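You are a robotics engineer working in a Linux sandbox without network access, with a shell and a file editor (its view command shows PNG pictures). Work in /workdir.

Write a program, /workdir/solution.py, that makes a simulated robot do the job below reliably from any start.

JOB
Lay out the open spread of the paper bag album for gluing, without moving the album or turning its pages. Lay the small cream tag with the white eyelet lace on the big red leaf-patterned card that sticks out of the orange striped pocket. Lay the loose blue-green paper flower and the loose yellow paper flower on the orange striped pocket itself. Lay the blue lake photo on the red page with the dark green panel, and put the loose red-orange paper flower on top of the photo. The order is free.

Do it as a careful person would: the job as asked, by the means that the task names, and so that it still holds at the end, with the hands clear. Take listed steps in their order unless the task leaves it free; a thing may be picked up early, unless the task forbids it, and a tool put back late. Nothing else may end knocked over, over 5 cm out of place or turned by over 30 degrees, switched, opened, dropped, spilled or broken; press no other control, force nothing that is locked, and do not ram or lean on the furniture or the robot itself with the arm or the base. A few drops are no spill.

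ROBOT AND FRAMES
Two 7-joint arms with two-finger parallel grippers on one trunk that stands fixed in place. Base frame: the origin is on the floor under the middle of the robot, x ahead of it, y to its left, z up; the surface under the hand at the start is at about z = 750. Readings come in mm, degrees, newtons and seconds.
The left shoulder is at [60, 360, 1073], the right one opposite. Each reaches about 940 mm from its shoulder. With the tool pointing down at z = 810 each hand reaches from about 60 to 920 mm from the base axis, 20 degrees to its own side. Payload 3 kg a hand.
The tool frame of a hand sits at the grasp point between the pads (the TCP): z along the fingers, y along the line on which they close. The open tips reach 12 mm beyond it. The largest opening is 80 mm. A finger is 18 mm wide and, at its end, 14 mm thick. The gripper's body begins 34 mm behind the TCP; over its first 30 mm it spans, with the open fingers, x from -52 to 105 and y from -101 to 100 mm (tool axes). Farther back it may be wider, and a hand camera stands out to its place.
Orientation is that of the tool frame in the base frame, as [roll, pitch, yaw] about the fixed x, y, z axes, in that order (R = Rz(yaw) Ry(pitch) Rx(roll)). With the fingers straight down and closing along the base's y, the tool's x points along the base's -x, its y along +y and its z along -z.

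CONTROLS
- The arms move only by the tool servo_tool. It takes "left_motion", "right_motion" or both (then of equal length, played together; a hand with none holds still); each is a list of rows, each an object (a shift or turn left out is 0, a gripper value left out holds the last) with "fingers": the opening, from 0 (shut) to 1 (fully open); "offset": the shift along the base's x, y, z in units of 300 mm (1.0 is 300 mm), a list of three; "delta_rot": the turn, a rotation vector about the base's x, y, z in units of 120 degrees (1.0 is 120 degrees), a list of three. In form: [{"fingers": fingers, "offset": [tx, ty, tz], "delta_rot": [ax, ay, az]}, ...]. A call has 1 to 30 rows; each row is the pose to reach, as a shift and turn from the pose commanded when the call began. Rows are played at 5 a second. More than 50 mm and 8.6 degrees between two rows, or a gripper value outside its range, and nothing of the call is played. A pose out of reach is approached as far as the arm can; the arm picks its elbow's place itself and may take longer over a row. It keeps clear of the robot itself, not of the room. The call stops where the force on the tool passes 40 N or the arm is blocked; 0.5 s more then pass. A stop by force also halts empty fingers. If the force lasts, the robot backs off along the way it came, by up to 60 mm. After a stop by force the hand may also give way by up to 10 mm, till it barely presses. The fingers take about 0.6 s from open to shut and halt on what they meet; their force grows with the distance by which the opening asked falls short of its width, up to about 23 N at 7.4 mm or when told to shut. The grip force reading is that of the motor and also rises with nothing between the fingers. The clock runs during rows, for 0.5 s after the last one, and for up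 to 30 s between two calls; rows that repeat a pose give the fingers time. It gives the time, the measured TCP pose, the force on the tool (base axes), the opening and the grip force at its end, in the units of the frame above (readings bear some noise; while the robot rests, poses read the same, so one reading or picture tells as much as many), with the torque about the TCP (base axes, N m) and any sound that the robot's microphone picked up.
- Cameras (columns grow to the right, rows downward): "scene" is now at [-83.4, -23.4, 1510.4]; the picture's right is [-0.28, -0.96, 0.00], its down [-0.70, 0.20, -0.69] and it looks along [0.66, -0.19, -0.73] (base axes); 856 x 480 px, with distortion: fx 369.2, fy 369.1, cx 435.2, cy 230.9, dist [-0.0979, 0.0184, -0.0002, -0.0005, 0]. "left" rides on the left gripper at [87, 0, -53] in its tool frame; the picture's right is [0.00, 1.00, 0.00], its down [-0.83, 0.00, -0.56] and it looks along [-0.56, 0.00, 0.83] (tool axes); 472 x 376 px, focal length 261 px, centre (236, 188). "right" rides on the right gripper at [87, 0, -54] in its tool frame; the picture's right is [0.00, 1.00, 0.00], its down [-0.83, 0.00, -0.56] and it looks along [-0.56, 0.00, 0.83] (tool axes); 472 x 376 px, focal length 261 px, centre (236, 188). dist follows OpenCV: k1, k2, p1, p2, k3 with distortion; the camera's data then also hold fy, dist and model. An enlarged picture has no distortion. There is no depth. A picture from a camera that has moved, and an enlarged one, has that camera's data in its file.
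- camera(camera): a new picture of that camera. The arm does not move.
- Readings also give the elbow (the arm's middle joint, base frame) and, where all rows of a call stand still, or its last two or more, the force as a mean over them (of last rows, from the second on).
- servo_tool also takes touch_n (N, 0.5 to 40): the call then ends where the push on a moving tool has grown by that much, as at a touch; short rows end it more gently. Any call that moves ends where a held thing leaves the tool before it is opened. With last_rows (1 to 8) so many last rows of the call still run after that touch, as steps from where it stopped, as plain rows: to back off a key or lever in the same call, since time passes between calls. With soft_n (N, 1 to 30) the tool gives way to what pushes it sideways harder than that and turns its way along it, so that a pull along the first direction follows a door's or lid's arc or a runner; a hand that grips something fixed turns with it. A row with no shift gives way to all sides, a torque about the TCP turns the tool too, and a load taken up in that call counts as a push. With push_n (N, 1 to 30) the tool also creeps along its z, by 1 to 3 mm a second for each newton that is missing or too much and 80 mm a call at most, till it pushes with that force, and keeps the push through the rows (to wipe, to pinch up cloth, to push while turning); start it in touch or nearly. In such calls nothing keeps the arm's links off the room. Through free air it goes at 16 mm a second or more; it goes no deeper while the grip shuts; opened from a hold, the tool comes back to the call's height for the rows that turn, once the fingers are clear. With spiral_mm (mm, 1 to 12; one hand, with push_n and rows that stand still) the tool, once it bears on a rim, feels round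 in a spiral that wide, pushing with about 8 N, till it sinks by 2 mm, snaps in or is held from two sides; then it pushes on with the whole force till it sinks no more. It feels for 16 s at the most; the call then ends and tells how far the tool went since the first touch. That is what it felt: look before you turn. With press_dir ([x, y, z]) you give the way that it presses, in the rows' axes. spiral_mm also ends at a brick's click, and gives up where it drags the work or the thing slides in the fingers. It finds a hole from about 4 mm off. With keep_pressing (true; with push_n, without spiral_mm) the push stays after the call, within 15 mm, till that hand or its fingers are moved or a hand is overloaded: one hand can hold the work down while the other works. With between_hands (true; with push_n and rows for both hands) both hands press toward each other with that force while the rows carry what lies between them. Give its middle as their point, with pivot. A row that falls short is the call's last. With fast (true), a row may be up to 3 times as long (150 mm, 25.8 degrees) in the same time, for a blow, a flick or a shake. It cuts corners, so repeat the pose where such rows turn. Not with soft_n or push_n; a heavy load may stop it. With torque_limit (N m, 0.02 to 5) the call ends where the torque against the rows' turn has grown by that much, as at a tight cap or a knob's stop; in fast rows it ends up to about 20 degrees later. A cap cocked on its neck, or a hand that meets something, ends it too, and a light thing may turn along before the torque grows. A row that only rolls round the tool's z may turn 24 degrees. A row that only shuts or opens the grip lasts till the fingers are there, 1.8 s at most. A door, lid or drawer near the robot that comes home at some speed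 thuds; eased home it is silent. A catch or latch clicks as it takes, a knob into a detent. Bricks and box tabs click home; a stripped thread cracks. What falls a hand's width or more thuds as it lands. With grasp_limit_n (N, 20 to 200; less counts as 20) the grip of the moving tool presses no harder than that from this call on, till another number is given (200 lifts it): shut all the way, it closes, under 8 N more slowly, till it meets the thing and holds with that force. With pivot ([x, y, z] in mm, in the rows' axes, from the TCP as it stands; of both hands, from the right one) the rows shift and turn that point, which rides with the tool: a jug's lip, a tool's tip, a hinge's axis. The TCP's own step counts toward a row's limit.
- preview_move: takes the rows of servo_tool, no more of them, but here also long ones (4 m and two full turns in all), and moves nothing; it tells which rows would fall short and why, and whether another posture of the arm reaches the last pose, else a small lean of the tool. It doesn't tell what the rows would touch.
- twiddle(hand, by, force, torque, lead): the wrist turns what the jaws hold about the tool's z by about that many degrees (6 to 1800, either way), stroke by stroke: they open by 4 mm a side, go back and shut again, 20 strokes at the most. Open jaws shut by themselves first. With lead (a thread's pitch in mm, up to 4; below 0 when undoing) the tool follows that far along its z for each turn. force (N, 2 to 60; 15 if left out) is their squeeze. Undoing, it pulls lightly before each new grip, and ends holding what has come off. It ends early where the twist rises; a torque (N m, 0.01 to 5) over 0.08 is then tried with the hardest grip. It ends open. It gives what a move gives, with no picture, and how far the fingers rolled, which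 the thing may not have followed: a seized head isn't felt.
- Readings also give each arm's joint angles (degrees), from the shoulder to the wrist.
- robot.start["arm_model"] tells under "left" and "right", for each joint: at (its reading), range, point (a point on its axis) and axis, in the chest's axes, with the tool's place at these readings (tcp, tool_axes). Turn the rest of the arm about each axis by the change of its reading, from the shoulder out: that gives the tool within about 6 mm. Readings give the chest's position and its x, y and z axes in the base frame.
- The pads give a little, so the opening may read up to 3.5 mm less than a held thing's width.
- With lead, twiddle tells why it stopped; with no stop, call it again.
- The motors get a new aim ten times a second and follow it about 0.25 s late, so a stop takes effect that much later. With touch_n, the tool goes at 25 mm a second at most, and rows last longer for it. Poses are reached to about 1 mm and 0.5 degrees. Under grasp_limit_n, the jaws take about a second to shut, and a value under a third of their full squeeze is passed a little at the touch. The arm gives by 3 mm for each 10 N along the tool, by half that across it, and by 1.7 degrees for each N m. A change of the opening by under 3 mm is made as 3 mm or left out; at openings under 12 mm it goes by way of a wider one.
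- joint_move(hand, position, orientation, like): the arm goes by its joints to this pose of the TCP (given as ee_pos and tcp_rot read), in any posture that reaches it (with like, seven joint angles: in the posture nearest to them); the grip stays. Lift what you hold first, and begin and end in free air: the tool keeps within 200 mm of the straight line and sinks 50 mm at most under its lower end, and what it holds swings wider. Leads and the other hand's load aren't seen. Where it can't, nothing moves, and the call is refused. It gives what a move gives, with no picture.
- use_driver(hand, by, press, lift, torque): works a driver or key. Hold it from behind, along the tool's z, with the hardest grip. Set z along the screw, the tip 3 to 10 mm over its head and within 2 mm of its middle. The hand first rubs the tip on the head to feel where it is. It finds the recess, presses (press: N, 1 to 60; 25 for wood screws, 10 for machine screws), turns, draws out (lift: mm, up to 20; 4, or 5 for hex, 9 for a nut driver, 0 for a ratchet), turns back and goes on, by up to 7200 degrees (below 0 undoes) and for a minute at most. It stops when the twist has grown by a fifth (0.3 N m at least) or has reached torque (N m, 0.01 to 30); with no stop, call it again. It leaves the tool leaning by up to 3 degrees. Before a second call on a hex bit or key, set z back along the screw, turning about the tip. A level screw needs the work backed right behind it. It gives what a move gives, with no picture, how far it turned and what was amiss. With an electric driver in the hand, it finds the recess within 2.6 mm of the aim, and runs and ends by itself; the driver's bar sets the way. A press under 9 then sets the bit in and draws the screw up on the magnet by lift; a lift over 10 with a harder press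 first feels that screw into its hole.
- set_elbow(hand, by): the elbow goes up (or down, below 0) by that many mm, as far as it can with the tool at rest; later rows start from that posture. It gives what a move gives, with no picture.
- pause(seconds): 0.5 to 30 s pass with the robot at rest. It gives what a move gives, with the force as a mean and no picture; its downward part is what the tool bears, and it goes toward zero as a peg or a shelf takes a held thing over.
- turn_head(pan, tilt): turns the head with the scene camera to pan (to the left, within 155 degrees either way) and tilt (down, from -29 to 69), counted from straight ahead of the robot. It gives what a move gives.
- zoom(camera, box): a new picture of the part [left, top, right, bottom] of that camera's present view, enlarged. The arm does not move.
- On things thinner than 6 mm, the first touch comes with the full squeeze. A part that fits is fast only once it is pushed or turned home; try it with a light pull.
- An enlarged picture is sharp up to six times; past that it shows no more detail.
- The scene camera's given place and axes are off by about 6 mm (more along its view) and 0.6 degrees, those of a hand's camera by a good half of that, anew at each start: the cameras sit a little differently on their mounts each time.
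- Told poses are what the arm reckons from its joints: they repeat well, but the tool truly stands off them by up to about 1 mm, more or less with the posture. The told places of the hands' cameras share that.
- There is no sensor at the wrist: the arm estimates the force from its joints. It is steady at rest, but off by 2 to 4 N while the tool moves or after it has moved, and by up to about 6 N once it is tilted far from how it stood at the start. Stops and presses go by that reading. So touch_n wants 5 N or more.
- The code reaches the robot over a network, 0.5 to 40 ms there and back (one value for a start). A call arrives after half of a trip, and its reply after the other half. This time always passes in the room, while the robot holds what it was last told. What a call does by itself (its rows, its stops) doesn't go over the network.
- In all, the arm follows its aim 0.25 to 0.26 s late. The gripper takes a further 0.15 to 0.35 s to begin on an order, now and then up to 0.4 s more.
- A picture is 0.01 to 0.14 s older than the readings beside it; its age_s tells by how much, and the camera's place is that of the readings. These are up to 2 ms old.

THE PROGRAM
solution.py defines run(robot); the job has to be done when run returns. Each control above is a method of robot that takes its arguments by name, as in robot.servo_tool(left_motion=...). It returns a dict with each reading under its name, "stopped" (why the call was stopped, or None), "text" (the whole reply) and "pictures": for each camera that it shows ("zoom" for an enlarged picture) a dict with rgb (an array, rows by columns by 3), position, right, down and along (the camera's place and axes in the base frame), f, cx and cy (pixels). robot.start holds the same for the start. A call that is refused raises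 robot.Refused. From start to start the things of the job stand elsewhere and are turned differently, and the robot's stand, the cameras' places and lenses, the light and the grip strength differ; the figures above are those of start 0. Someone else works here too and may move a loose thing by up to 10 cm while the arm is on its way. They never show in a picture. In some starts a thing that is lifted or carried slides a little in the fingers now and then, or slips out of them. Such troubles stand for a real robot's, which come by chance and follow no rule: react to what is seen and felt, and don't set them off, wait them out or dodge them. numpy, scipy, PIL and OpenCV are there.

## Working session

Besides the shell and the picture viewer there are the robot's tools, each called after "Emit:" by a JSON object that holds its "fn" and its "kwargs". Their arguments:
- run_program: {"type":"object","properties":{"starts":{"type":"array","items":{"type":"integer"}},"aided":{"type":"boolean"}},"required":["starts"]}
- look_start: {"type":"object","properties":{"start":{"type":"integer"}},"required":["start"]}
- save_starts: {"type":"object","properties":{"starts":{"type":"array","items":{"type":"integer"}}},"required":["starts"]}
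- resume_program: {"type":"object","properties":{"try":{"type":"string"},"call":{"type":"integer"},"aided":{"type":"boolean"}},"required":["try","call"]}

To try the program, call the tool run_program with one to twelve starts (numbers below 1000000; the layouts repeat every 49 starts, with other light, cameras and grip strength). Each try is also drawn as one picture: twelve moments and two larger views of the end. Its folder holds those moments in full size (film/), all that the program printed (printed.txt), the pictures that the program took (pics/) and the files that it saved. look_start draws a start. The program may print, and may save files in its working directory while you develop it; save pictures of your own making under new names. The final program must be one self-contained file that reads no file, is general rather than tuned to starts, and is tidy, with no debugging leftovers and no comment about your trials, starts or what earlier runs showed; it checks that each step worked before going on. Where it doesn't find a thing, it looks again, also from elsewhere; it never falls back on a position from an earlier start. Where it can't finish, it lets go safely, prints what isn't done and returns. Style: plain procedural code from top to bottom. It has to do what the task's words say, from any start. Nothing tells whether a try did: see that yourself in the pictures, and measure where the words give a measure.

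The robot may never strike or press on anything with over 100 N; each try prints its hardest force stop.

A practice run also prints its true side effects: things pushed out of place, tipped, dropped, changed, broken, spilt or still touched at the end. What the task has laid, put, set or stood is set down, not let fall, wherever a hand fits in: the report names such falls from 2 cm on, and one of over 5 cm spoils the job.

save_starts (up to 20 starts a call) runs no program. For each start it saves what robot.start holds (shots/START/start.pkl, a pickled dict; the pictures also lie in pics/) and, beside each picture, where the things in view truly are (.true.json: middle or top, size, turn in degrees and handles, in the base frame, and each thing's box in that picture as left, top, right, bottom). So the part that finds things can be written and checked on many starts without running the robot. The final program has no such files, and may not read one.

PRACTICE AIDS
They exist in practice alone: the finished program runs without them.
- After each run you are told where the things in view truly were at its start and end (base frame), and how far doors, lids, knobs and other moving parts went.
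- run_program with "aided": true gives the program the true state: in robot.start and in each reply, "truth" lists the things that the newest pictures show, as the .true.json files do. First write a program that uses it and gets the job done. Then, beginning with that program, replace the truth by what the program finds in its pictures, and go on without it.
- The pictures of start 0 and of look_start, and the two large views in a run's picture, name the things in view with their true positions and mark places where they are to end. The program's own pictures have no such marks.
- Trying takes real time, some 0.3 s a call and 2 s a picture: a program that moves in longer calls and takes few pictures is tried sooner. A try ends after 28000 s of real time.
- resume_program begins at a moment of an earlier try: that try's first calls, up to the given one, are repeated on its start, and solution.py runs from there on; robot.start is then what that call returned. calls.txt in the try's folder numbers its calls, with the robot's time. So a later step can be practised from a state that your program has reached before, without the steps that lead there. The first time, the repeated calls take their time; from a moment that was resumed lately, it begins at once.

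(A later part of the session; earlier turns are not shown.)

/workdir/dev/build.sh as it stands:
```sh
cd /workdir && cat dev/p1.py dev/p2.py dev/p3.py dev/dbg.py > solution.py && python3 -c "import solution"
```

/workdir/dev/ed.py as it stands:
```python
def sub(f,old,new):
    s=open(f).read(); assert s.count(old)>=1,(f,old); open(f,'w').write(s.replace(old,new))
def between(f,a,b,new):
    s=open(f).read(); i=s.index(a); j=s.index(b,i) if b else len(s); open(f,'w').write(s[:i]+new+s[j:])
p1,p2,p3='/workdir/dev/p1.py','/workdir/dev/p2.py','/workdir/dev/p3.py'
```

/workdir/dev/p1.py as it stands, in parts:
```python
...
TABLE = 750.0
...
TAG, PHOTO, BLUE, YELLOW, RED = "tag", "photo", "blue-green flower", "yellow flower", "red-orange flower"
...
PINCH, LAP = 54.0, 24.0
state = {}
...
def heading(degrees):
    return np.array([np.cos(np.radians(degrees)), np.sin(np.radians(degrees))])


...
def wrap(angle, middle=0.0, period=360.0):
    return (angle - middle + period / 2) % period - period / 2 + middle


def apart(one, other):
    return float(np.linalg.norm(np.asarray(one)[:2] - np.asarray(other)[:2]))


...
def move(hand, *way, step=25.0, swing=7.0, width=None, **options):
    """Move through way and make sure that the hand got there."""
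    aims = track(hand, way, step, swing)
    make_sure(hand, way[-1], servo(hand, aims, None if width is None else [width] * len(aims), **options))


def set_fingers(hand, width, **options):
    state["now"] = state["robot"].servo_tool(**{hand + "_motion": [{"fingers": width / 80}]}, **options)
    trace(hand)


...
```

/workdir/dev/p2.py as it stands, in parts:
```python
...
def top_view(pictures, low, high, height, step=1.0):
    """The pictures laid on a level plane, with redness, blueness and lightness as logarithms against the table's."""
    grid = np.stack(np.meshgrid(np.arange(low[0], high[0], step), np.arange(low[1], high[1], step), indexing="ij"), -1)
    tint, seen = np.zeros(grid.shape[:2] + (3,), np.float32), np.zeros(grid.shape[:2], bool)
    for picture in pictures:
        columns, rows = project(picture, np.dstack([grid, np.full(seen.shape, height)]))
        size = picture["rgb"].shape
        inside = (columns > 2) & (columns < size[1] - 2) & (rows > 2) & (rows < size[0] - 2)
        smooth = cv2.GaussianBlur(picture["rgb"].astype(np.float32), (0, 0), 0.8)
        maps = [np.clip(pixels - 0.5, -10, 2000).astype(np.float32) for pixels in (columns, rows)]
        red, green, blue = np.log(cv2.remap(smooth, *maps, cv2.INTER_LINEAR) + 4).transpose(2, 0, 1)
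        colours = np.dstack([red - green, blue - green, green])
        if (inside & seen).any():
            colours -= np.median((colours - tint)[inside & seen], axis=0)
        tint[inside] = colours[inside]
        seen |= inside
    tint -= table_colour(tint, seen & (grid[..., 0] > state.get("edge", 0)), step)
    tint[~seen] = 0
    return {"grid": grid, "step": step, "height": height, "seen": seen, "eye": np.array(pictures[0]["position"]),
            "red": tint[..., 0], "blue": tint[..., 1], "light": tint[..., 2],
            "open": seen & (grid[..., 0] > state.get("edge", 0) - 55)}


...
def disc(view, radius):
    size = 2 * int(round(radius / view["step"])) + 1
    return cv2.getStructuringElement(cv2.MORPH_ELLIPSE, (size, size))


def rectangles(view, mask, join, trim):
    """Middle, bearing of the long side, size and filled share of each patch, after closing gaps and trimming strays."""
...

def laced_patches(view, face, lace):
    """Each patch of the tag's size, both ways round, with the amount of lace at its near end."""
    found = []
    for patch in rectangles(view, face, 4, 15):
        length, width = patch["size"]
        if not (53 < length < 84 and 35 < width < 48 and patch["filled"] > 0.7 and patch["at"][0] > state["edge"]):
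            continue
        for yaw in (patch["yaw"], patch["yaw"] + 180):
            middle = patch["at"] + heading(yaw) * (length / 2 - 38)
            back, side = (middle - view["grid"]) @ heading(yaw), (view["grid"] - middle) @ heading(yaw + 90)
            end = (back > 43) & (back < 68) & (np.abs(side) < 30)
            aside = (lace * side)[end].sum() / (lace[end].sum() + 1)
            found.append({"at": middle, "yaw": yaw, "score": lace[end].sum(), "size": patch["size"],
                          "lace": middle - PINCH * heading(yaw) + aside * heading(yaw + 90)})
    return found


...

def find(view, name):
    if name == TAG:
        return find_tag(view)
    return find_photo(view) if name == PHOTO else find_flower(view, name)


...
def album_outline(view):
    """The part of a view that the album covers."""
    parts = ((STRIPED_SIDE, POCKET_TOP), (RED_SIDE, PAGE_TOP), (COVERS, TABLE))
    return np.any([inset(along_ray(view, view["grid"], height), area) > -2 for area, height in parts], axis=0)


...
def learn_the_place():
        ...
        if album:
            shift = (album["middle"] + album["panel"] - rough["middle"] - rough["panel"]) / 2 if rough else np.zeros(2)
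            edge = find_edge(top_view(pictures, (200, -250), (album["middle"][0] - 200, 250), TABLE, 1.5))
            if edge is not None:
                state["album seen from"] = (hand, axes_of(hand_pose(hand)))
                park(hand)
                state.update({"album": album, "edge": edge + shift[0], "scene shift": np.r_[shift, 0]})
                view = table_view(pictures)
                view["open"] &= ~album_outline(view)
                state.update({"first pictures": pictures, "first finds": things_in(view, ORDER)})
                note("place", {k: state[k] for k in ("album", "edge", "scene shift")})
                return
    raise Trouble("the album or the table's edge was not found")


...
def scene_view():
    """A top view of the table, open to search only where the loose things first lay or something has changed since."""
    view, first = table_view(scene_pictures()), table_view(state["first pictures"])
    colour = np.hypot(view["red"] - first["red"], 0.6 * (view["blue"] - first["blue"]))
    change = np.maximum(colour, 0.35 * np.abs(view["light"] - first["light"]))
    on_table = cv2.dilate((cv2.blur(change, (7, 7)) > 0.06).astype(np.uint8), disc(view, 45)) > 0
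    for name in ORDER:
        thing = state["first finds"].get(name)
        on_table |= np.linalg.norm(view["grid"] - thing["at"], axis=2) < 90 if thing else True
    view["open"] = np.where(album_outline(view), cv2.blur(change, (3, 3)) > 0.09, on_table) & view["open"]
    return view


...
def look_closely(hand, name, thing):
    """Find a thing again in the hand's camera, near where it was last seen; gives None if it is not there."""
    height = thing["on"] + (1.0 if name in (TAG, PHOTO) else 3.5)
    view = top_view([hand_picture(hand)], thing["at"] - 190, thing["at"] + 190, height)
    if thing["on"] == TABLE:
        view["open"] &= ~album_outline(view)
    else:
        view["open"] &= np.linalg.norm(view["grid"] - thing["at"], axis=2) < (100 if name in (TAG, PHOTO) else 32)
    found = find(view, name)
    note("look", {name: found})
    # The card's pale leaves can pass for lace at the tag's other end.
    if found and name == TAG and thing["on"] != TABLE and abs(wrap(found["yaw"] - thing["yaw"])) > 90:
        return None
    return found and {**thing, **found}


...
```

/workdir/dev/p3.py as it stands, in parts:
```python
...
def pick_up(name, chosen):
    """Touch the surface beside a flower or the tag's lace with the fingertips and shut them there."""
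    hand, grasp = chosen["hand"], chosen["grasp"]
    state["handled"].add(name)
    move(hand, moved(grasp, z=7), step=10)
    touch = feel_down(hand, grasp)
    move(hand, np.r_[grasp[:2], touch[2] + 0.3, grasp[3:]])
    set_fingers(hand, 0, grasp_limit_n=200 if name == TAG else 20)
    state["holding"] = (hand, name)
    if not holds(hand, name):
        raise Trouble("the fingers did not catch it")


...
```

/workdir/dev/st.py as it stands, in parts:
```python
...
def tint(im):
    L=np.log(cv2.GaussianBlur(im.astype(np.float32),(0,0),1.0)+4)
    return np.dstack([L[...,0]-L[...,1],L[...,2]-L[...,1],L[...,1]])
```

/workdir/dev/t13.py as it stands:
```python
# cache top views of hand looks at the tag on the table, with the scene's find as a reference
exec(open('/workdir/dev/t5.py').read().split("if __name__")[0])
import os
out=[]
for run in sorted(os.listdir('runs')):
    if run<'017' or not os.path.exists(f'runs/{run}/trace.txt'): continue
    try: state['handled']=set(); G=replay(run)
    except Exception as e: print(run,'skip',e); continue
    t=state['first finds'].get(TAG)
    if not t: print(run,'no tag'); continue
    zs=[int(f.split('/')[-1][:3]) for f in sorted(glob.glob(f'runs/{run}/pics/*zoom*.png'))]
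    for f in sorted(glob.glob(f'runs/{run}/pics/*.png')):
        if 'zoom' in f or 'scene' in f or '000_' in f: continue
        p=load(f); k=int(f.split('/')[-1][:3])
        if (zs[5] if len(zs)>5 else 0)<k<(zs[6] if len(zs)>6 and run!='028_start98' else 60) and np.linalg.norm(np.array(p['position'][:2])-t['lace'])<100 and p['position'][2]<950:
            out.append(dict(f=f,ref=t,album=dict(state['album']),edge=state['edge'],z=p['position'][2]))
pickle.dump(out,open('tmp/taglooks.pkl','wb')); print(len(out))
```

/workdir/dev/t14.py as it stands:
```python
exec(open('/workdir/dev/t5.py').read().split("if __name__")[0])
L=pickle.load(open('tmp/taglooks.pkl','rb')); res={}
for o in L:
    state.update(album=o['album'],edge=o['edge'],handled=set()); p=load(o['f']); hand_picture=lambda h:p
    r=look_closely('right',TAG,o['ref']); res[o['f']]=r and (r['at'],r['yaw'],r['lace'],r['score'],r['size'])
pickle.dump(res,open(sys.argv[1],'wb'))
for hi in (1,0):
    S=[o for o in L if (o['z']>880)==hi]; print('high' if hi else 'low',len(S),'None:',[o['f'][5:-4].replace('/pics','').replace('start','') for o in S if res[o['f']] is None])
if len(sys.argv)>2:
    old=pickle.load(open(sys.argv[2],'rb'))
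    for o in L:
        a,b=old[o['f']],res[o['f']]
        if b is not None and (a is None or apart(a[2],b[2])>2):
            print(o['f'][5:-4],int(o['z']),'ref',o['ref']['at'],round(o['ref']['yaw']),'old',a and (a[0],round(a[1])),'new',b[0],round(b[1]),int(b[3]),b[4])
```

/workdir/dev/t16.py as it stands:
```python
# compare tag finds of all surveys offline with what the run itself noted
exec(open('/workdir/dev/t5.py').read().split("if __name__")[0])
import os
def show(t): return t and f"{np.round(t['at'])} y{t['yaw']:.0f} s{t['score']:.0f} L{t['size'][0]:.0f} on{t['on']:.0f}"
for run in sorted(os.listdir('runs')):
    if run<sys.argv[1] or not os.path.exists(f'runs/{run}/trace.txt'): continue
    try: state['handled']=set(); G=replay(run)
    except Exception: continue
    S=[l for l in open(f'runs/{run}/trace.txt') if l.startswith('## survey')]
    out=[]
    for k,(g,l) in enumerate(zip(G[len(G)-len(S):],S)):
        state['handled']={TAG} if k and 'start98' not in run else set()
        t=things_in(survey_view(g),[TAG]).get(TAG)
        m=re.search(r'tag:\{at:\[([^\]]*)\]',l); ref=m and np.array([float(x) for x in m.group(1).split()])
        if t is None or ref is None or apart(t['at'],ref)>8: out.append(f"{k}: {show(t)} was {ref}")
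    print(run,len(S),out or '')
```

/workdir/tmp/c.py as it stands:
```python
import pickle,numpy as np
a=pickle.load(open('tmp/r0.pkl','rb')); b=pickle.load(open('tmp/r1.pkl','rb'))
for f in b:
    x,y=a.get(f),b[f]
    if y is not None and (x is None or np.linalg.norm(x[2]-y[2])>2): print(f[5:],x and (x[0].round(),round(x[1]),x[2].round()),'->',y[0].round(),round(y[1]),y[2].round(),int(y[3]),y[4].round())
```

```bash
cd /workdir && cat > tmp/e.py <<'E'
exec(open('dev/ed.py').read())
between(p2,'def laced_patches(view, face, lace):','def find(view, name):','''def tag_patches(view, face, cream, lace):
    """Each patch of the tag's size and tint, both ways round, with how much lace lies at its near end and in how neat a strip."""
    found = []
    for patch in rectangles(view, face, 4, 15):
        core = np.linalg.norm(view["grid"] - patch["at"], axis=2) < 16
        on_album = view["album"][core].all()
        low, high = ((45, 30), (105, 54)) if on_album else ((53, 35), (84, 48))
        sized = np.all(patch["size"] > low) and np.all(patch["size"] < high) and patch["filled"] > 0.7
        if not (sized and (on_album or 0.03 < cream[core].mean() < 0.31) and patch["at"][0] > state["edge"]):
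            continue
        for yaw in (patch["yaw"], patch["yaw"] + 180):
            middle = patch["at"] + heading(yaw) * (patch["size"][0] / 2 - 38)
            back, side = (middle - view["grid"]) @ heading(yaw), (view["grid"] - middle) @ heading(yaw + 90)
            end = (back > 43) & (back < 68)
            amount, strip, flanks = (lace[end & (np.abs(side) >= near) & (np.abs(side) < far)].sum() * view["step"] ** 2
                                     for near, far in ((0, 30), (0, 12), (25, 37)))
            aside = (lace * side)[end & (np.abs(side) < 30)].sum() * view["step"] ** 2 / (amount + 1)
            found.append({"at": middle, "yaw": yaw, "lace": middle - PINCH * heading(yaw) + aside * heading(yaw + 90),
                          "score": amount + 2000 * on_album, "neat": strip - flanks > 420})
    return found


def find_tag(view):
    """The cream patch of the tag's size with the most lace at one end; its yaw points from the lace to the tag.

    Pleats tell it from other tags at first; handling may flatten them, so they are not asked for once it is known.
    Where its colour alone does not set it off from the table, its lightness counts too, if its lace shows clearly.
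    """
    step, album = view["step"], view["album"]
    light = cv2.GaussianBlur(view["light"], (0, 0), 1.2 / step)
    cream = cv2.GaussianBlur(view["red"] - view["blue"], (0, 0), 1.2 / step) + 0.15 * light
    pale = view["open"] & (view["light"] > np.where(album, -0.35, -0.7)) & (cream < 0.5)
    ripple = np.abs(view["light"] - cv2.GaussianBlur(view["light"], (0, 0), 2.5 / step))
    rippled = (cv2.GaussianBlur(ripple, (0, 0), 2.5 / step) > 0.025) & (cream < 0.12)
    lace = np.where(album, cream < 0.44, rippled) & view["open"]
    pleats = cv2.morphologyEx(lace.astype(np.uint8), cv2.MORPH_CLOSE, disc(view, 2))
    lace = np.where(album, lace, cv2.morphologyEx(pleats, cv2.MORPH_OPEN, disc(view, 7)) + 0.15 * lace)
    for share, contrast in ((0, 0.125), (0.5, 0.14), (0.5, 0.085)):
        raised = cv2.morphologyEx(cream + share * light, cv2.MORPH_TOPHAT, disc(view, 28)) > contrast
        face = np.where(album, cream > -0.1, raised & ((cream > -0.02) | (share == 0))) & pale
        found = [one for one in tag_patches(view, face, cream, lace)
                 if one["neat"] or (share == 0 and (one["score"] > 400 or TAG in state["handled"]))]
        if found:
            return max(found, key=lambda one: one["score"])
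    return None


''')
sub(p2,'''    return {"grid": grid, "step": step, "height": height, "seen": seen, "eye": np.array(pictures[0]["position"]),
            "red": tint[..., 0], "blue": tint[..., 1], "light": tint[..., 2],
            "open": seen & (grid[..., 0] > state.get("edge", 0) - 55)}
''','''    view = {"grid": grid, "step": step, "height": height, "seen": seen, "eye": np.array(pictures[0]["position"]),
            "red": tint[..., 0], "blue": tint[..., 1], "light": tint[..., 2],
            "open": seen & (grid[..., 0] > state.get("edge", 0) - 55)}
    return {**view, "album": album_outline(view)} if "album" in state else view
''')
s=open(p2).read()
s=s.replace('~album_outline(view)','~view["album"]').replace('np.where(album_outline(view),','np.where(view["album"],')
open(p2,'w').write(s)
sub(p2,'''    change = np.maximum(colour, 0.35 * np.abs(view["light"] - first["light"]))
''','''    change = np.maximum(colour, 0.35 * np.abs(view["light"] - first["light"]))
    # Dark places are grainy, and would seem to change.
    change *= np.minimum(1, 2 * np.exp(np.maximum(view["light"], first["light"])))
''')
E
python3 tmp/e.py; sed -i "s/,r\['score'\],r\['size'\])/,r['score'],np.zeros(2))/" dev/t14.py; sed -i "s/ L{t\['size'\]\[0\]:.0f}//" dev/t16.py; python3 dev/t13.py; python3 dev/t14.py tmp/r1.pkl; python3 tmp/c.py | grep -v "^029"; time python3 dev/t16.py 026 | grep "\["
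```

```text
021_start5 skip list index out of range
022_start5 skip list index out of range
121
high 69 None: []
low 52 None: ['018_5/019_right', '020_10/032_right', '020_5/032_right', '024_23/032_right', '024_24/033_right', '025_71/033_right', '026_6/034_right', '027_19/033_right', '029_112/033_right']
020_start7/pics/032_right.png None -> [ 469. -438.] -39 [ 425. -406.] 1260 [0. 0.]
024_start26/pics/033_right.png None -> [ 452. -344.] 173 [ 506. -348.] 1117 [0. 0.]
024_start28/pics/033_right.png None -> [ 709. -197.] 0 [ 655. -201.] 1426 [0. 0.]
025_start52/pics/033_right.png None -> [ 441. -274.] -45 [ 404. -235.] 1108 [0. 0.]
028_start100/pics/033_right.png (array([431., -36.]), 106, array([453., -86.])) -> [ 498. -124.] 73 [ 481. -175.] 1237 [0. 0.]
028_start98/pics/030_right.png None -> [ 597. -428.] 0 [ 543. -427.] 1006 [0. 0.]
028_start98/pics/038_right.png None -> [ 598. -428.] 0 [ 544. -428.] 999 [0. 0.]
028_start98 11 ['10: [ 599. -417.] y0 s983 on750 was None']
029_start116 15 ['1: [840. -99.] y21 s2324 on785 was [ 706. -484.]', '2: [840. -99.] y21 s2328 on785 was [ 740.2 -153.7]', '3: [840. -99.] y21 s2328 on785 was [ 760.5 -495.8]', '4: [840. -99.] y21 s2326 on785 was [ 760.1 -495.9]', '5: [840. -99.] y22 s2331 on785 was [ 739.2 -147.9]', '6: [840. -98.] y20 s2396 on785 was [ 741.  -152.2]', '7: [840. -98.] y21 s2387 on785 was [ 759.8 -498.2]', '8: [840. -98.] y20 s2389 on785 was [ 760.  -496.6]', '9: [840. -98.] y20 s2396 on785 was [ 760.  -495.8]', '10: [840. -98.] y20 s2389 on785 was [ 738.6 -147.7]', '11: [840. -98.] y19 s2392 on785 was [ 739.2 -147.3]', '12: [840. -98.] y20 s2398 on785 was [ 738.8 -148.3]', '13: [840. -98.] y20 s2385 on785 was [ 739.6 -150.5]', '14: [840. -98.] y20 s2398 on785 was [ 759.9 -501.3]']
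real	1m19.434s
user	1m17.200s
sys	0m4.163s
```

```bash
cd /workdir && cat > tmp/e.py <<'E'
exec(open('dev/ed.py').read())
sub(p3,'''    move(hand, np.r_[grasp[:2], touch[2] + 0.3, grasp[3:]])
    set_fingers(hand, 0, grasp_limit_n=200 if name == TAG else 20)
''','''    for lift in (0.8, 1.6, 2.4) if name == TAG else (0.3, 1.0, 1.5):
        move(hand, np.r_[grasp[:2], touch[2] + lift, grasp[3:]])
        set_fingers(hand, 0, grasp_limit_n=200 if name == TAG else 20)
        if not state["now"]["stopped"]:
            break
''')
sub(p2,'''    # The card's pale leaves can pass for lace at the tag's other end.
    if found and name == TAG and thing["on"] != TABLE and abs(wrap(found["yaw"] - thing["yaw"])) > 90:
        return None
''','''    # The card's pale print can pass for the tag or its lace.
    if found and name == TAG and thing["on"] != TABLE:
        if apart(found["at"], thing["at"]) > 25 or abs(wrap(found["yaw"] - thing["yaw"])) > 30:
            return None
''')
E
python3 tmp/e.py; sh dev/build.sh; python3 dev/t16.py 019 2>&1 | grep "\[" | grep -v "^029_start116" | cut -c1-400; cat dev/judge.py | head -40
```

```text
025_start61 7 ['1: None was None', '2: None was None', '3: None was None', '4: None was None', '5: [ 850. -162.] y-72 s3027 on785 was None', '6: [ 850. -162.] y-72 s3023 on785 was None']
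025_start71 8 ['2: [ 836. -107.] y7 s2000 on785 was None', '3: [ 836. -107.] y7 s2000 on785 was None', '4: [ 836. -107.] y7 s2000 on785 was None', '5: [ 837. -106.] y9 s2000 on785 was None', '6: [ 833. -104.] y4 s2000 on785 was None', '7: [ 833. -104.] y4 s2000 on785 was None']
025_start78 7 ['1: None was None', '2: None was None', '3: None was None', '4: None was None', '5: None was None', '6: None was None']
028_start98 11 ['10: [ 599. -417.] y0 s983 on750 was None']
"""Judge aided runs from the last truths in their traces (place on the album, height)."""
import sys,glob,re,ast,numpy as np
for d in sorted(glob.glob('/workdir/runs/'+sys.argv[1]+'*')):
    T=open(d+'/trace.txt').read()
    print(d.split('/')[-1], 'stops',T.count('passed its limit'),'looks None',T.count(':None}'),'cal',T.count('## camera error'),'surveys',T.count('## survey'),open(d+'/printed.txt').read().replace('All five things lie in their places.','OK').replace('\n','; ')[:300])
```

Emit:
{"fn": "run_program", "kwargs": {"starts": [98,116,117,118,119,121,122,123], "aided": true}}

```text
start 98: the program ran to its end; ended at 263 s after 154 calls; force stops 0; side effects: none; picture: runs/030_start98/film.png
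truly, at the start (base frame, mm): paper flower middle [489.0, 13.0, 752.0], turned -59.0 degrees; striped album page middle [810.0, -83.0, 782.0], turned to -0.0 degrees (shut 0.0, open 180.0); lace tag middle [601.0, -426.0, 751.0], turned 179.0 degrees; floral pull-out card middle [854.0, -161.0, 784.0], turned -66.0 degrees; old lake photo middle [595.0, 125.0, 750.0], turned 76.0 degrees; red album page middle [744.0, 63.0, 766.0], turned to 180.5 degrees (shut 0.0, open 180.0); paper flower middle [427.0, -152.0, 752.0], turned 84.0 degrees; paper flower middle [508.0, -178.0, 752.0], turned 166.0 degrees; eyelet lace middle [547.0, -427.0, 754.0], its own corners [[574.0, -413.0, 759.0], [523.0, -409.0, 754.0], [519.0, -439.0, 755.0], [574.0, -443.0, 757.0]], 72% lying open; journal card middle [735.0, 80.0, 766.0], turned 114.0 degrees; album cover middle [742.0, 63.0, 756.0], turned to 180.5 degrees (shut 0.0, open 180.0); album tie middle [743.0, 181.0, 752.0]; rubber stamp middle [675.0, -525.0, 764.0], turned -84.0 degrees; album tie middle [762.0, 174.0, 752.0]; album tie middle [759.0, -207.0, 753.0]; album tie middle [778.0, -230.0, 753.0]
truly, at the end (base frame, mm): paper flower middle [824.0, -63.0, 790.0], turned -79.0 degrees; striped album page middle [810.0, -82.0, 782.0], turned to -0.0 degrees (shut 0.0, open 180.0); lace tag middle [835.0, -144.0, 786.0], turned -168.0 degrees; floral pull-out card middle [854.0, -161.0, 784.0], turned -66.0 degrees; old lake photo middle [735.0, 56.0, 769.0], turned -66.0 degrees; red album page middle [744.0, 63.0, 766.0], turned to 180.5 degrees (shut 0.0, open 180.0); paper flower middle [777.0, -83.0, 790.0], turned 120.0 degrees; paper flower middle [734.0, 58.0, 772.0], turned 175.0 degrees; colored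 pencil middle [485.0, 684.0, 753.0], turned -117.0 degrees; colored pencil middle [498.0, 751.0, 753.0], turned -103.0 degrees; rubber stamp middle [675.0, -525.0, 764.0], turned -84.0 degrees; colored pencil middle [505.0, 795.0, 753.0], turned -97.0 degrees; torn blotted tag middle [678.0, 565.0, 750.0], turned -76.0 degrees; chipboard tag middle [685.0, 430.0, 750.0], turned -2.0 degrees; embosser crank middle [698.0, -790.0, 867.0], turned to 0.0 degrees (shut 0.0, open 1800.0); rubber stamp middle [735.0, -522.0, 764.0], turned -95.0 degrees
truly, parts that move: striped album page turns from 0 (shut) to 180 (open) degrees: -0 at the start, -0 to -0 on the way, -0 at the end; red album page turns from 0 (shut) to 180 (open) degrees: 180.5 at the start, 180.5 to 180.5 on the way, 180.5 at the end; album cover turns from 0 (shut) to 180 (open) degrees: 180.5 at the start, 180.1 to 180.5 on the way, 180.5 at the end; embosser crank turns from 0 (shut) to 1800 (open) degrees: 0 at the start, 0 to 0 on the way, 0 at the end; olive album page turns from 0 (shut) to 180 (open) degrees: -0 at the start, -0 to -0 on the way, -0 at the end; brown album page turns from 0 (shut) to 180 (open) degrees: -0 at the start, -0 to -0 on the way, -0 at the end
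yellow flower: it slipped out of the fingers
All five things lie in their places.

start 116: the program ran to its end; ended at 242 s after 145 calls; force stops 0; side effects: none; picture: runs/030_start116/film.png
truly, at the start (base frame, mm): paper flower middle [428.0, -17.0, 752.0], turned -28.0 degrees; striped album page middle [810.0, -33.0, 782.0], turned to -0.0 degrees (shut 0.0, open 180.0); lace tag middle [497.0, -485.0, 751.0], turned 139.0 degrees; floral pull-out card middle [854.0, -112.0, 784.0], turned -66.0 degrees; old lake photo middle [414.0, 279.0, 750.0], turned -156.0 degrees; red album page middle [744.0, 113.0, 766.0], turned to 180.5 degrees (shut 0.0, open 180.0); paper flower middle [557.0, -219.0, 752.0], turned 107.0 degrees; paper flower middle [624.0, 162.0, 752.0], turned 23.0 degrees; journal card middle [735.0, 129.0, 766.0], turned 114.0 degrees; album cover middle [742.0, 113.0, 756.0], turned to 180.5 degrees (shut 0.0, open 180.0); album tie middle [743.0, 231.0, 752.0]; album tie middle [762.0, 223.0, 752.0]; chipboard card middle [695.0, 345.0, 750.0], turned -87.0 degrees; eyelet lace middle [456.0, -451.0, 754.0], its own corners [[485.0, -458.0, 759.0], [449.0, -422.0, 754.0], [426.0, -442.0, 755.0], [466.0, -481.0, 757.0]], 72% lying open; rubber stamp middle [675.0, -475.0, 764.0], turned -84.0 degrees; olive album page middle [807.0, -33.0, 773.0], turned to -0.0 degrees (shut 0.0, open 180.0)
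truly, at the end (base frame, mm): paper flower middle [824.0, -14.0, 790.0], turned -47.0 degrees; striped album page middle [810.0, -33.0, 782.0], turned to -0.0 degrees (shut 0.0, open 180.0); lace tag middle [836.0, -97.0, 786.0], turned -161.0 degrees; floral pull-out card middle [854.0, -111.0, 784.0], turned -66.0 degrees; old lake photo middle [735.0, 109.0, 769.0], turned 114.0 degrees; red album page middle [744.0, 113.0, 766.0], turned to 180.5 degrees (shut 0.0, open 180.0); paper flower middle [778.0, -33.0, 790.0], turned 125.0 degrees; paper flower middle [736.0, 110.0, 772.0], turned 38.0 degrees; colored pencil middle [485.0, 734.0, 753.0], turned -117.0 degrees; rubber stamp middle [675.0, -475.0, 764.0], turned -84.0 degrees; colored pencil middle [498.0, 801.0, 753.0], turned -103.0 degrees; embosser crank middle [697.0, -740.0, 867.0], turned to 0.0 degrees (shut 0.0, open 1800.0); torn blotted tag middle [678.0, 615.0, 750.0], turned -76.0 degrees; chipboard tag middle [685.0, 480.0, 750.0], turned -2.0 degrees; chipboard offcut middle [492.0, -848.0, 752.0], turned -42.0 degrees; colored pencil middle [506.0, 844.0, 753.0], turned -97.0 degrees
truly, parts that move: striped album page turns from 0 (shut) to 180 (open) degrees: -0 at the start, -0 to -0 on the way, -0 at the end; red album page turns from 0 (shut) to 180 (open) degrees: 180.5 at the start, 180.5 to 180.5 on the way, 180.5 at the end; album cover turns from 0 (shut) to 180 (open) degrees: 180.5 at the start, 179.6 to 180.5 on the way, 180.5 at the end; olive album page turns from 0 (shut) to 180 (open) degrees: -0 at the start, -0 to -0 on the way, -0 at the end; embosser crank turns from 0 (shut) to 1800 (open) degrees: 0 at the start, 0 to 0 on the way, 0 at the end; brown album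 page turns from 0 (shut) to 180 (open) degrees: -0 at the start, -0 to -0 on the way, -0 at the end; top drawer pedestal drawer slides from 0 (shut) to 455 (open) mm: 0 at the start, 0 to 0 on the way, 0 at the end
All five things lie in their places.

start 117: the program ran to its end; ended at 289 s after 167 calls; force stops 0; side effects: none; picture: runs/030_start117/film.png
truly, at the start (base frame, mm): paper flower middle [429.0, 90.0, 752.0], turned -77.0 degrees; striped album page middle [760.0, -33.0, 782.0], turned to -0.0 degrees (shut 0.0, open 180.0); lace tag middle [501.0, -78.0, 751.0], turned -7.0 degrees; floral pull-out card middle [804.0, -112.0, 784.0], turned -66.0 degrees; old lake photo middle [510.0, 152.0, 750.0], turned -85.0 degrees; red album page middle [694.0, 113.0, 766.0], turned to 180.5 degrees (shut 0.0, open 180.0); paper flower middle [383.0, -77.0, 752.0], turned -136.0 degrees; paper flower middle [488.0, -142.0, 752.0], turned 30.0 degrees; album tie middle [693.0, 231.0, 752.0]; chipboard card middle [645.0, 345.0, 750.0], turned -87.0 degrees; album tie middle [712.0, 223.0, 752.0]; journal card middle [685.0, 129.0, 766.0], turned 114.0 degrees; rubber stamp middle [625.0, -475.0, 764.0], turned -84.0 degrees; album cover middle [692.0, 113.0, 756.0], turned to 180.5 degrees (shut 0.0, open 180.0); rubber stamp middle [685.0, -472.0, 764.0], turned -95.0 degrees; chipboard card middle [740.0, 350.0, 750.0], turned -94.0 degrees
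truly, at the end (base frame, mm): paper flower middle [777.0, -12.0, 790.0], turned -41.0 degrees; striped album page middle [760.0, -33.0, 782.0], turned to -0.0 degrees (shut 0.0, open 180.0); lace tag middle [793.0, -96.0, 786.0], turned -169.0 degrees; floral pull-out card middle [804.0, -111.0, 784.0], turned -66.0 degrees; old lake photo middle [685.0, 114.0, 769.0], turned -66.0 degrees; red album page middle [694.0, 113.0, 766.0], turned to 180.5 degrees (shut 0.0, open 180.0); paper flower middle [731.0, -34.0, 790.0], turned -153.0 degrees; paper flower middle [685.0, 113.0, 772.0], turned 40.0 degrees; colored pencil middle [435.0, 734.0, 753.0], turned -117.0 degrees; rubber stamp middle [625.0, -475.0, 764.0], turned -84.0 degrees; embosser crank middle [647.0, -740.0, 867.0], turned to 0.0 degrees (shut 0.0, open 1800.0); torn blotted tag middle [628.0, 615.0, 750.0], turned -76.0 degrees; chipboard tag middle [635.0, 480.0, 750.0], turned -2.0 degrees; colored pencil middle [448.0, 801.0, 753.0], turned -103.0 degrees; rubber stamp middle [685.0, -472.0, 764.0], turned -95.0 degrees; colored pencil middle [456.0, 844.0, 753.0], turned -97.0 degrees
truly, parts that move: striped album page turns from 0 (shut) to 180 (open) degrees: -0 at the start, -0 to -0 on the way, -0 at the end; red album page turns from 0 (shut) to 180 (open) degrees: 180.5 at the start, 180.5 to 180.5 on the way, 180.5 at the end; album cover turns from 0 (shut) to 180 (open) degrees: 180.5 at the start, 179.3 to 180.5 on the way, 180.5 at the end; embosser crank turns from 0 (shut) to 1800 (open) degrees: 0 at the start, 0 to 0 on the way, 0 at the end; olive album page turns from 0 (shut) to 180 (open) degrees: -0 at the start, -0 to -0 on the way, -0 at the end; brown album page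 turns from 0 (shut) to 180 (open) degrees: -0 at the start, -0 to -0 on the way, -0 at the end; embosser pressure plate turns from 0 (shut) to 105 (open) degrees: -0 at the start, -0 to -0 on the way, -0 at the end
yellow flower: it slipped out of the fingers
yellow flower: it slipped out of the fingers
All five things lie in their places.

start 118: the program ran to its end; ended at 277 s after 155 calls; force stops 0; side effects: none; picture: runs/030_start118/film.png
truly, at the start (base frame, mm): paper flower middle [437.0, 57.0, 752.0], turned -6.0 degrees; striped album page middle [860.0, -33.0, 782.0], turned to -0.0 degrees (shut 0.0, open 180.0); lace tag middle [534.0, -92.0, 751.0], turned 55.0 degrees; floral pull-out card middle [904.0, -111.0, 784.0], turned -66.0 degrees; old lake photo middle [461.0, 359.0, 750.0], turned -1.0 degrees; red album page middle [794.0, 113.0, 766.0], turned to 180.5 degrees (shut 0.0, open 180.0); paper flower middle [509.0, -333.0, 752.0], turned 2.0 degrees; paper flower middle [678.0, 97.0, 752.0], turned 62.0 degrees; eyelet lace middle [563.0, -46.0, 754.0], its own corners [[559.0, -76.0, 759.0], [590.0, -36.0, 754.0], [568.0, -16.0, 755.0], [534.0, -60.0, 757.0]], 72% lying open; album tie middle [809.0, -157.0, 753.0]; album tie middle [828.0, -180.0, 753.0]; chipboard card middle [745.0, 345.0, 750.0], turned -87.0 degrees; grid craft mat middle [859.0, -179.0, 751.0], turned -90.0 degrees; rubber stamp middle [725.0, -475.0, 764.0], turned -84.0 degrees; journal card middle [785.0, 130.0, 766.0], turned 114.0 degrees; album tie middle [793.0, 231.0, 752.0]
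truly, at the end (base frame, mm): paper flower middle [848.0, -22.0, 790.0], turned -31.0 degrees; striped album page middle [860.0, -32.0, 782.0], turned to -0.0 degrees (shut 0.0, open 180.0); lace tag middle [874.0, -109.0, 786.0], turned -167.0 degrees; floral pull-out card middle [904.0, -111.0, 784.0], turned -66.0 degrees; old lake photo middle [784.0, 108.0, 769.0], turned -66.0 degrees; red album page middle [794.0, 113.0, 766.0], turned to 180.5 degrees (shut 0.0, open 180.0); paper flower middle [802.0, -43.0, 790.0], turned 23.0 degrees; paper flower middle [779.0, 108.0, 772.0], turned 37.0 degrees; colored pencil middle [535.0, 734.0, 753.0], turned -117.0 degrees; colored pencil middle [548.0, 801.0, 753.0], turned -103.0 degrees; rubber stamp middle [725.0, -475.0, 764.0], turned -84.0 degrees; embosser crank middle [748.0, -740.0, 867.0], turned to 0.0 degrees (shut 0.0, open 1800.0); torn blotted tag middle [728.0, 615.0, 750.0], turned -76.0 degrees; chipboard offcut middle [542.0, -848.0, 752.0], turned -42.0 degrees; colored pencil middle [555.0, 845.0, 753.0], turned -97.0 degrees; chipboard offcut middle [540.0, -850.0, 750.0], turned -78.0 degrees
truly, parts that move: striped album page turns from 0 (shut) to 180 (open) degrees: -0 at the start, -0 to -0 on the way, -0 at the end; red album page turns from 0 (shut) to 180 (open) degrees: 180.5 at the start, 180.5 to 180.5 on the way, 180.5 at the end; embosser crank turns from 0 (shut) to 1800 (open) degrees: 0 at the start, 0 to 0 on the way, 0 at the end; album cover turns from 0 (shut) to 180 (open) degrees: 180.5 at the start, 179.4 to 180.5 on the way, 180.5 at the end; olive album page turns from 0 (shut) to 180 (open) degrees: -0 at the start, -0 to -0 on the way, -0 at the end; brown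 album page turns from 0 (shut) to 180 (open) degrees: -0 at the start, -0 to -0 on the way, -0 at the end
yellow flower: it slipped out of the fingers
All five things lie in their places.

start 119: the program ran to its end; ended at 242 s after 139 calls; force stops 0; side effects: none; picture: runs/030_start119/film.png
truly, at the start (base frame, mm): paper flower middle [455.0, -116.0, 752.0], turned 56.0 degrees; striped album page middle [810.0, -33.0, 782.0], turned to -0.0 degrees (shut 0.0, open 180.0); lace tag middle [468.0, -409.0, 751.0], turned 158.0 degrees; floral pull-out card middle [854.0, -112.0, 784.0], turned -66.0 degrees; old lake photo middle [452.0, 216.0, 750.0], turned 149.0 degrees; red album page middle [744.0, 113.0, 766.0], turned to 180.5 degrees (shut 0.0, open 180.0); paper flower middle [397.0, 6.0, 752.0], turned 53.0 degrees; paper flower middle [536.0, 31.0, 752.0], turned 79.0 degrees; album tie middle [743.0, 231.0, 752.0]; journal card middle [735.0, 129.0, 766.0], turned 114.0 degrees; album tie middle [762.0, 223.0, 752.0]; chipboard card middle [695.0, 345.0, 750.0], turned -87.0 degrees; album cover middle [742.0, 113.0, 756.0], turned to 180.5 degrees (shut 0.0, open 180.0); eyelet lace middle [417.0, -391.0, 754.0], its own corners [[447.0, -388.0, 759.0], [401.0, -366.0, 754.0], [386.0, -392.0, 755.0], [437.0, -416.0, 757.0]], 72% lying open; chipboard card middle [790.0, 350.0, 750.0], turned -94.0 degrees; album tie middle [759.0, -157.0, 753.0]
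truly, at the end (base frame, mm): paper flower middle [823.0, -13.0, 790.0], turned 49.0 degrees; striped album page middle [810.0, -33.0, 782.0], turned to -0.0 degrees (shut 0.0, open 180.0); lace tag middle [836.0, -102.0, 786.0], turned -166.0 degrees; floral pull-out card middle [854.0, -112.0, 784.0], turned -66.0 degrees; old lake photo middle [735.0, 107.0, 769.0], turned 115.0 degrees; red album page middle [744.0, 113.0, 766.0], turned to 180.5 degrees (shut 0.0, open 180.0); paper flower middle [775.0, -34.0, 790.0], turned 30.0 degrees; paper flower middle [734.0, 107.0, 772.0], turned 112.0 degrees; colored pencil middle [485.0, 734.0, 753.0], turned -117.0 degrees; rubber stamp middle [675.0, -475.0, 764.0], turned -84.0 degrees; colored pencil middle [498.0, 801.0, 753.0], turned -103.0 degrees; embosser crank middle [697.0, -740.0, 867.0], turned to 0.0 degrees (shut 0.0, open 1800.0); torn blotted tag middle [678.0, 615.0, 750.0], turned -76.0 degrees; chipboard tag middle [685.0, 480.0, 750.0], turned -2.0 degrees; chipboard offcut middle [492.0, -848.0, 752.0], turned -42.0 degrees; colored pencil middle [506.0, 844.0, 753.0], turned -97.0 degrees
truly, parts that move: striped album page turns from 0 (shut) to 180 (open) degrees: -0 at the start, -0 to -0 on the way, -0 at the end; red album page turns from 0 (shut) to 180 (open) degrees: 180.5 at the start, 180.5 to 180.5 on the way, 180.5 at the end; album cover turns from 0 (shut) to 180 (open) degrees: 180.5 at the start, 179.5 to 180.5 on the way, 180.5 at the end; olive album page turns from 0 (shut) to 180 (open) degrees: -0 at the start, -0 to -0 on the way, -0 at the end; embosser crank turns from 0 (shut) to 1800 (open) degrees: 0 at the start, 0 to 0 on the way, 0 at the end; brown album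 page turns from 0 (shut) to 180 (open) degrees: -0 at the start, -0 to -0 on the way, -0 at the end
All five things lie in their places.

start 121: the program ran to its end; ended at 285 s after 164 calls; force stops 0; side effects: none; picture: runs/030_start121/film.png
truly, at the start (base frame, mm): paper flower middle [522.0, 198.0, 752.0], turned -84.0 degrees; striped album page middle [810.0, -33.0, 782.0], turned to -0.0 degrees (shut 0.0, open 180.0); lace tag middle [570.0, -181.0, 751.0], turned -82.0 degrees; floral pull-out card middle [854.0, -111.0, 784.0], turned -66.0 degrees; old lake photo middle [440.0, 445.0, 750.0], turned 12.0 degrees; red album page middle [744.0, 113.0, 766.0], turned to 180.5 degrees (shut 0.0, open 180.0); paper flower middle [601.0, -295.0, 752.0], turned 160.0 degrees; paper flower middle [383.0, -4.0, 752.0], turned -82.0 degrees; journal card middle [735.0, 130.0, 766.0], turned 114.0 degrees; album tie middle [743.0, 231.0, 752.0]; album tie middle [762.0, 224.0, 752.0]; eyelet lace middle [579.0, -234.0, 754.0], its own corners [[562.0, -210.0, 759.0], [566.0, -260.0, 754.0], [596.0, -261.0, 755.0], [592.0, -205.0, 757.0]], 71% lying open; album cover middle [742.0, 113.0, 756.0], turned to 180.5 degrees (shut 0.0, open 180.0); chipboard card middle [695.0, 345.0, 750.0], turned -87.0 degrees; album tie middle [759.0, -157.0, 753.0]; chipboard card middle [790.0, 350.0, 750.0], turned -94.0 degrees
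truly, at the end (base frame, mm): paper flower middle [826.0, -14.0, 790.0], turned -111.0 degrees; striped album page middle [810.0, -33.0, 782.0], turned to -0.0 degrees (shut 0.0, open 180.0); lace tag middle [836.0, -93.0, 786.0], turned -165.0 degrees; floral pull-out card middle [854.0, -111.0, 784.0], turned -66.0 degrees; old lake photo middle [739.0, 105.0, 769.0], turned -67.0 degrees; red album page middle [743.0, 113.0, 766.0], turned to 180.5 degrees (shut 0.0, open 180.0); paper flower middle [777.0, -35.0, 790.0], turned 177.0 degrees; paper flower middle [739.0, 102.0, 772.0], turned -56.0 degrees; colored pencil middle [485.0, 734.0, 753.0], turned -117.0 degrees; rubber stamp middle [675.0, -475.0, 764.0], turned -84.0 degrees; colored pencil middle [498.0, 801.0, 753.0], turned -103.0 degrees; embosser crank middle [698.0, -740.0, 867.0], turned to 0.0 degrees (shut 0.0, open 1800.0); torn blotted tag middle [678.0, 615.0, 750.0], turned -76.0 degrees; chipboard tag middle [685.0, 480.0, 750.0], turned -2.0 degrees; chipboard offcut middle [492.0, -848.0, 752.0], turned -42.0 degrees; colored pencil middle [505.0, 845.0, 753.0], turned -97.0 degrees
truly, parts that move: striped album page turns from 0 (shut) to 180 (open) degrees: -0 at the start, -0 to -0 on the way, -0 at the end; red album page turns from 0 (shut) to 180 (open) degrees: 180.5 at the start, 180.5 to 180.5 on the way, 180.5 at the end; album cover turns from 0 (shut) to 180 (open) degrees: 180.5 at the start, 180.3 to 180.5 on the way, 180.5 at the end; olive album page turns from 0 (shut) to 180 (open) degrees: -0 at the start, -0 to -0 on the way, -0 at the end; brown album page turns from 0 (shut) to 180 (open) degrees: -0 at the start, -0 to -0 on the way, -0 at the end; embosser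 crank turns from 0 (shut) to 1800 (open) degrees: 0 at the start, 0 to 0 on the way, 0 at the end
All five things lie in their places.

start 122: the program ran to its end; ended at 274 s after 168 calls; force stops 0; side effects: none; picture: runs/030_start122/film.png
truly, at the start (base frame, mm): paper flower middle [596.0, 145.0, 752.0], turned -94.0 degrees; striped album page middle [810.0, -83.0, 782.0], turned to -0.0 degrees (shut 0.0, open 180.0); lace tag middle [392.0, -371.0, 751.0], turned -87.0 degrees; floral pull-out card middle [854.0, -161.0, 784.0], turned -66.0 degrees; old lake photo middle [455.0, 222.0, 750.0], turned 25.0 degrees; red album page middle [744.0, 63.0, 766.0], turned to 180.5 degrees (shut 0.0, open 180.0); paper flower middle [479.0, 9.0, 752.0], turned -61.0 degrees; paper flower middle [420.0, 15.0, 752.0], turned 116.0 degrees; album tie middle [743.0, 181.0, 752.0]; chipboard card middle [695.0, 295.0, 750.0], turned -87.0 degrees; album tie middle [762.0, 174.0, 752.0]; journal card middle [735.0, 80.0, 766.0], turned 114.0 degrees; album cover middle [742.0, 63.0, 756.0], turned to 180.5 degrees (shut 0.0, open 180.0); chipboard card middle [790.0, 300.0, 750.0], turned -94.0 degrees; chipboard tag middle [685.0, 430.0, 750.0], turned -2.0 degrees; eyelet lace middle [397.0, -425.0, 754.0], its own corners [[382.0, -399.0, 759.0], [382.0, -450.0, 754.0], [412.0, -452.0, 755.0], [412.0, -396.0, 757.0]], 72% lying open
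truly, at the end (base frame, mm): paper flower middle [826.0, -62.0, 790.0], turned -121.0 degrees; striped album page middle [810.0, -83.0, 782.0], turned to -0.0 degrees (shut 0.0, open 180.0); lace tag middle [838.0, -149.0, 786.0], turned -164.0 degrees; floral pull-out card middle [854.0, -161.0, 784.0], turned -66.0 degrees; old lake photo middle [735.0, 58.0, 769.0], turned -67.0 degrees; red album page middle [744.0, 63.0, 766.0], turned to 180.5 degrees (shut 0.0, open 180.0); paper flower middle [777.0, -83.0, 790.0], turned -104.0 degrees; paper flower middle [737.0, 58.0, 772.0], turned 114.0 degrees; colored pencil middle [485.0, 684.0, 753.0], turned -117.0 degrees; colored pencil middle [498.0, 751.0, 753.0], turned -103.0 degrees; rubber stamp middle [675.0, -525.0, 764.0], turned -84.0 degrees; colored pencil middle [505.0, 795.0, 753.0], turned -97.0 degrees; torn blotted tag middle [678.0, 565.0, 750.0], turned -76.0 degrees; chipboard tag middle [685.0, 430.0, 750.0], turned -2.0 degrees; embosser crank middle [698.0, -790.0, 867.0], turned to 0.0 degrees (shut 0.0, open 1800.0); rubber stamp middle [735.0, -522.0, 764.0], turned -95.0 degrees
truly, parts that move: striped album page turns from 0 (shut) to 180 (open) degrees: -0 at the start, -0 to -0 on the way, -0 at the end; red album page turns from 0 (shut) to 180 (open) degrees: 180.5 at the start, 180.5 to 180.5 on the way, 180.5 at the end; album cover turns from 0 (shut) to 180 (open) degrees: 180.5 at the start, 180.3 to 180.5 on the way, 180.5 at the end; embosser crank turns from 0 (shut) to 1800 (open) degrees: 0 at the start, 0 to 0 on the way, 0 at the end; olive album page turns from 0 (shut) to 180 (open) degrees: -0 at the start, -0 to -0 on the way, -0 at the end; brown album page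 turns from 0 (shut) to 180 (open) degrees: -0 at the start, -0 to -0 on the way, -0 at the end
All five things lie in their places.

start 123: the program ran to its end; ended at 250 s after 140 calls; force stops 0; side effects: none; picture: runs/030_start123/film.png
truly, at the start (base frame, mm): paper flower middle [453.0, 118.0, 752.0], turned -140.0 degrees; striped album page middle [810.0, 17.0, 782.0], turned to -0.0 degrees (shut 0.0, open 180.0); lace tag middle [499.0, -185.0, 751.0], turned -53.0 degrees; floral pull-out card middle [854.0, -61.0, 784.0], turned -66.0 degrees; old lake photo middle [499.0, 396.0, 750.0], turned -5.0 degrees; red album page middle [744.0, 163.0, 766.0], turned to 180.5 degrees (shut 0.0, open 180.0); paper flower middle [616.0, -21.0, 752.0], turned 12.0 degrees; paper flower middle [574.0, 105.0, 752.0], turned -168.0 degrees; eyelet lace middle [533.0, -227.0, 754.0], its own corners [[506.0, -214.0, 759.0], [534.0, -256.0, 754.0], [560.0, -242.0, 755.0], [529.0, -195.0, 757.0]], 72% lying open; journal card middle [735.0, 180.0, 766.0], turned 114.0 degrees; album tie middle [743.0, 281.0, 752.0]; chipboard card middle [695.0, 395.0, 750.0], turned -87.0 degrees; album cover middle [742.0, 163.0, 756.0], turned to 180.5 degrees (shut 0.0, open 180.0); album tie middle [762.0, 274.0, 752.0]; album tie middle [759.0, -107.0, 753.0]; chipboard card middle [790.0, 400.0, 750.0], turned -94.0 degrees
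truly, at the end (base frame, mm): paper flower middle [823.0, 37.0, 790.0], turned -108.0 degrees; striped album page middle [810.0, 17.0, 782.0], turned to -0.0 degrees (shut 0.0, open 180.0); lace tag middle [828.0, -39.0, 786.0], turned -154.0 degrees; floral pull-out card middle [854.0, -61.0, 784.0], turned -66.0 degrees; old lake photo middle [738.0, 163.0, 769.0], turned -66.0 degrees; red album page middle [743.0, 162.0, 766.0], turned to 180.5 degrees (shut 0.0, open 180.0); paper flower middle [777.0, 17.0, 790.0], turned 45.0 degrees; paper flower middle [736.0, 162.0, 772.0], turned -144.0 degrees; embosser crank middle [698.0, -690.0, 867.0], turned to 0.0 degrees (shut 0.0, open 1800.0); colored pencil middle [485.0, 784.0, 753.0], turned -117.0 degrees; chipboard offcut middle [492.0, -798.0, 752.0], turned -42.0 degrees; chipboard offcut middle [490.0, -800.0, 750.0], turned -78.0 degrees; chipboard tag middle [685.0, 530.0, 750.0], turned -2.0 degrees; rubber stamp middle [675.0, -425.0, 764.0], turned -84.0 degrees; chipboard offcut middle [502.0, -808.0, 751.0], turned -112.0 degrees; torn blotted tag middle [678.0, 665.0, 750.0], turned -76.0 degrees
truly, parts that move: striped album page turns from 0 (shut) to 180 (open) degrees: -0 at the start, -0 to -0 on the way, -0 at the end; red album page turns from 0 (shut) to 180 (open) degrees: 180.5 at the start, 180.5 to 180.5 on the way, 180.5 at the end; album cover turns from 0 (shut) to 180 (open) degrees: 180.5 at the start, 179.3 to 180.5 on the way, 180.5 at the end; embosser crank turns from 0 (shut) to 1800 (open) degrees: 0 at the start, 0 to 0 on the way, 0 at the end; olive album page turns from 0 (shut) to 180 (open) degrees: -0 at the start, -0 to -0 on the way, -0 at the end; brown album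 page turns from 0 (shut) to 180 (open) degrees: -0 at the start, -0 to -0 on the way, -0 at the end
All five things lie in their places.
```

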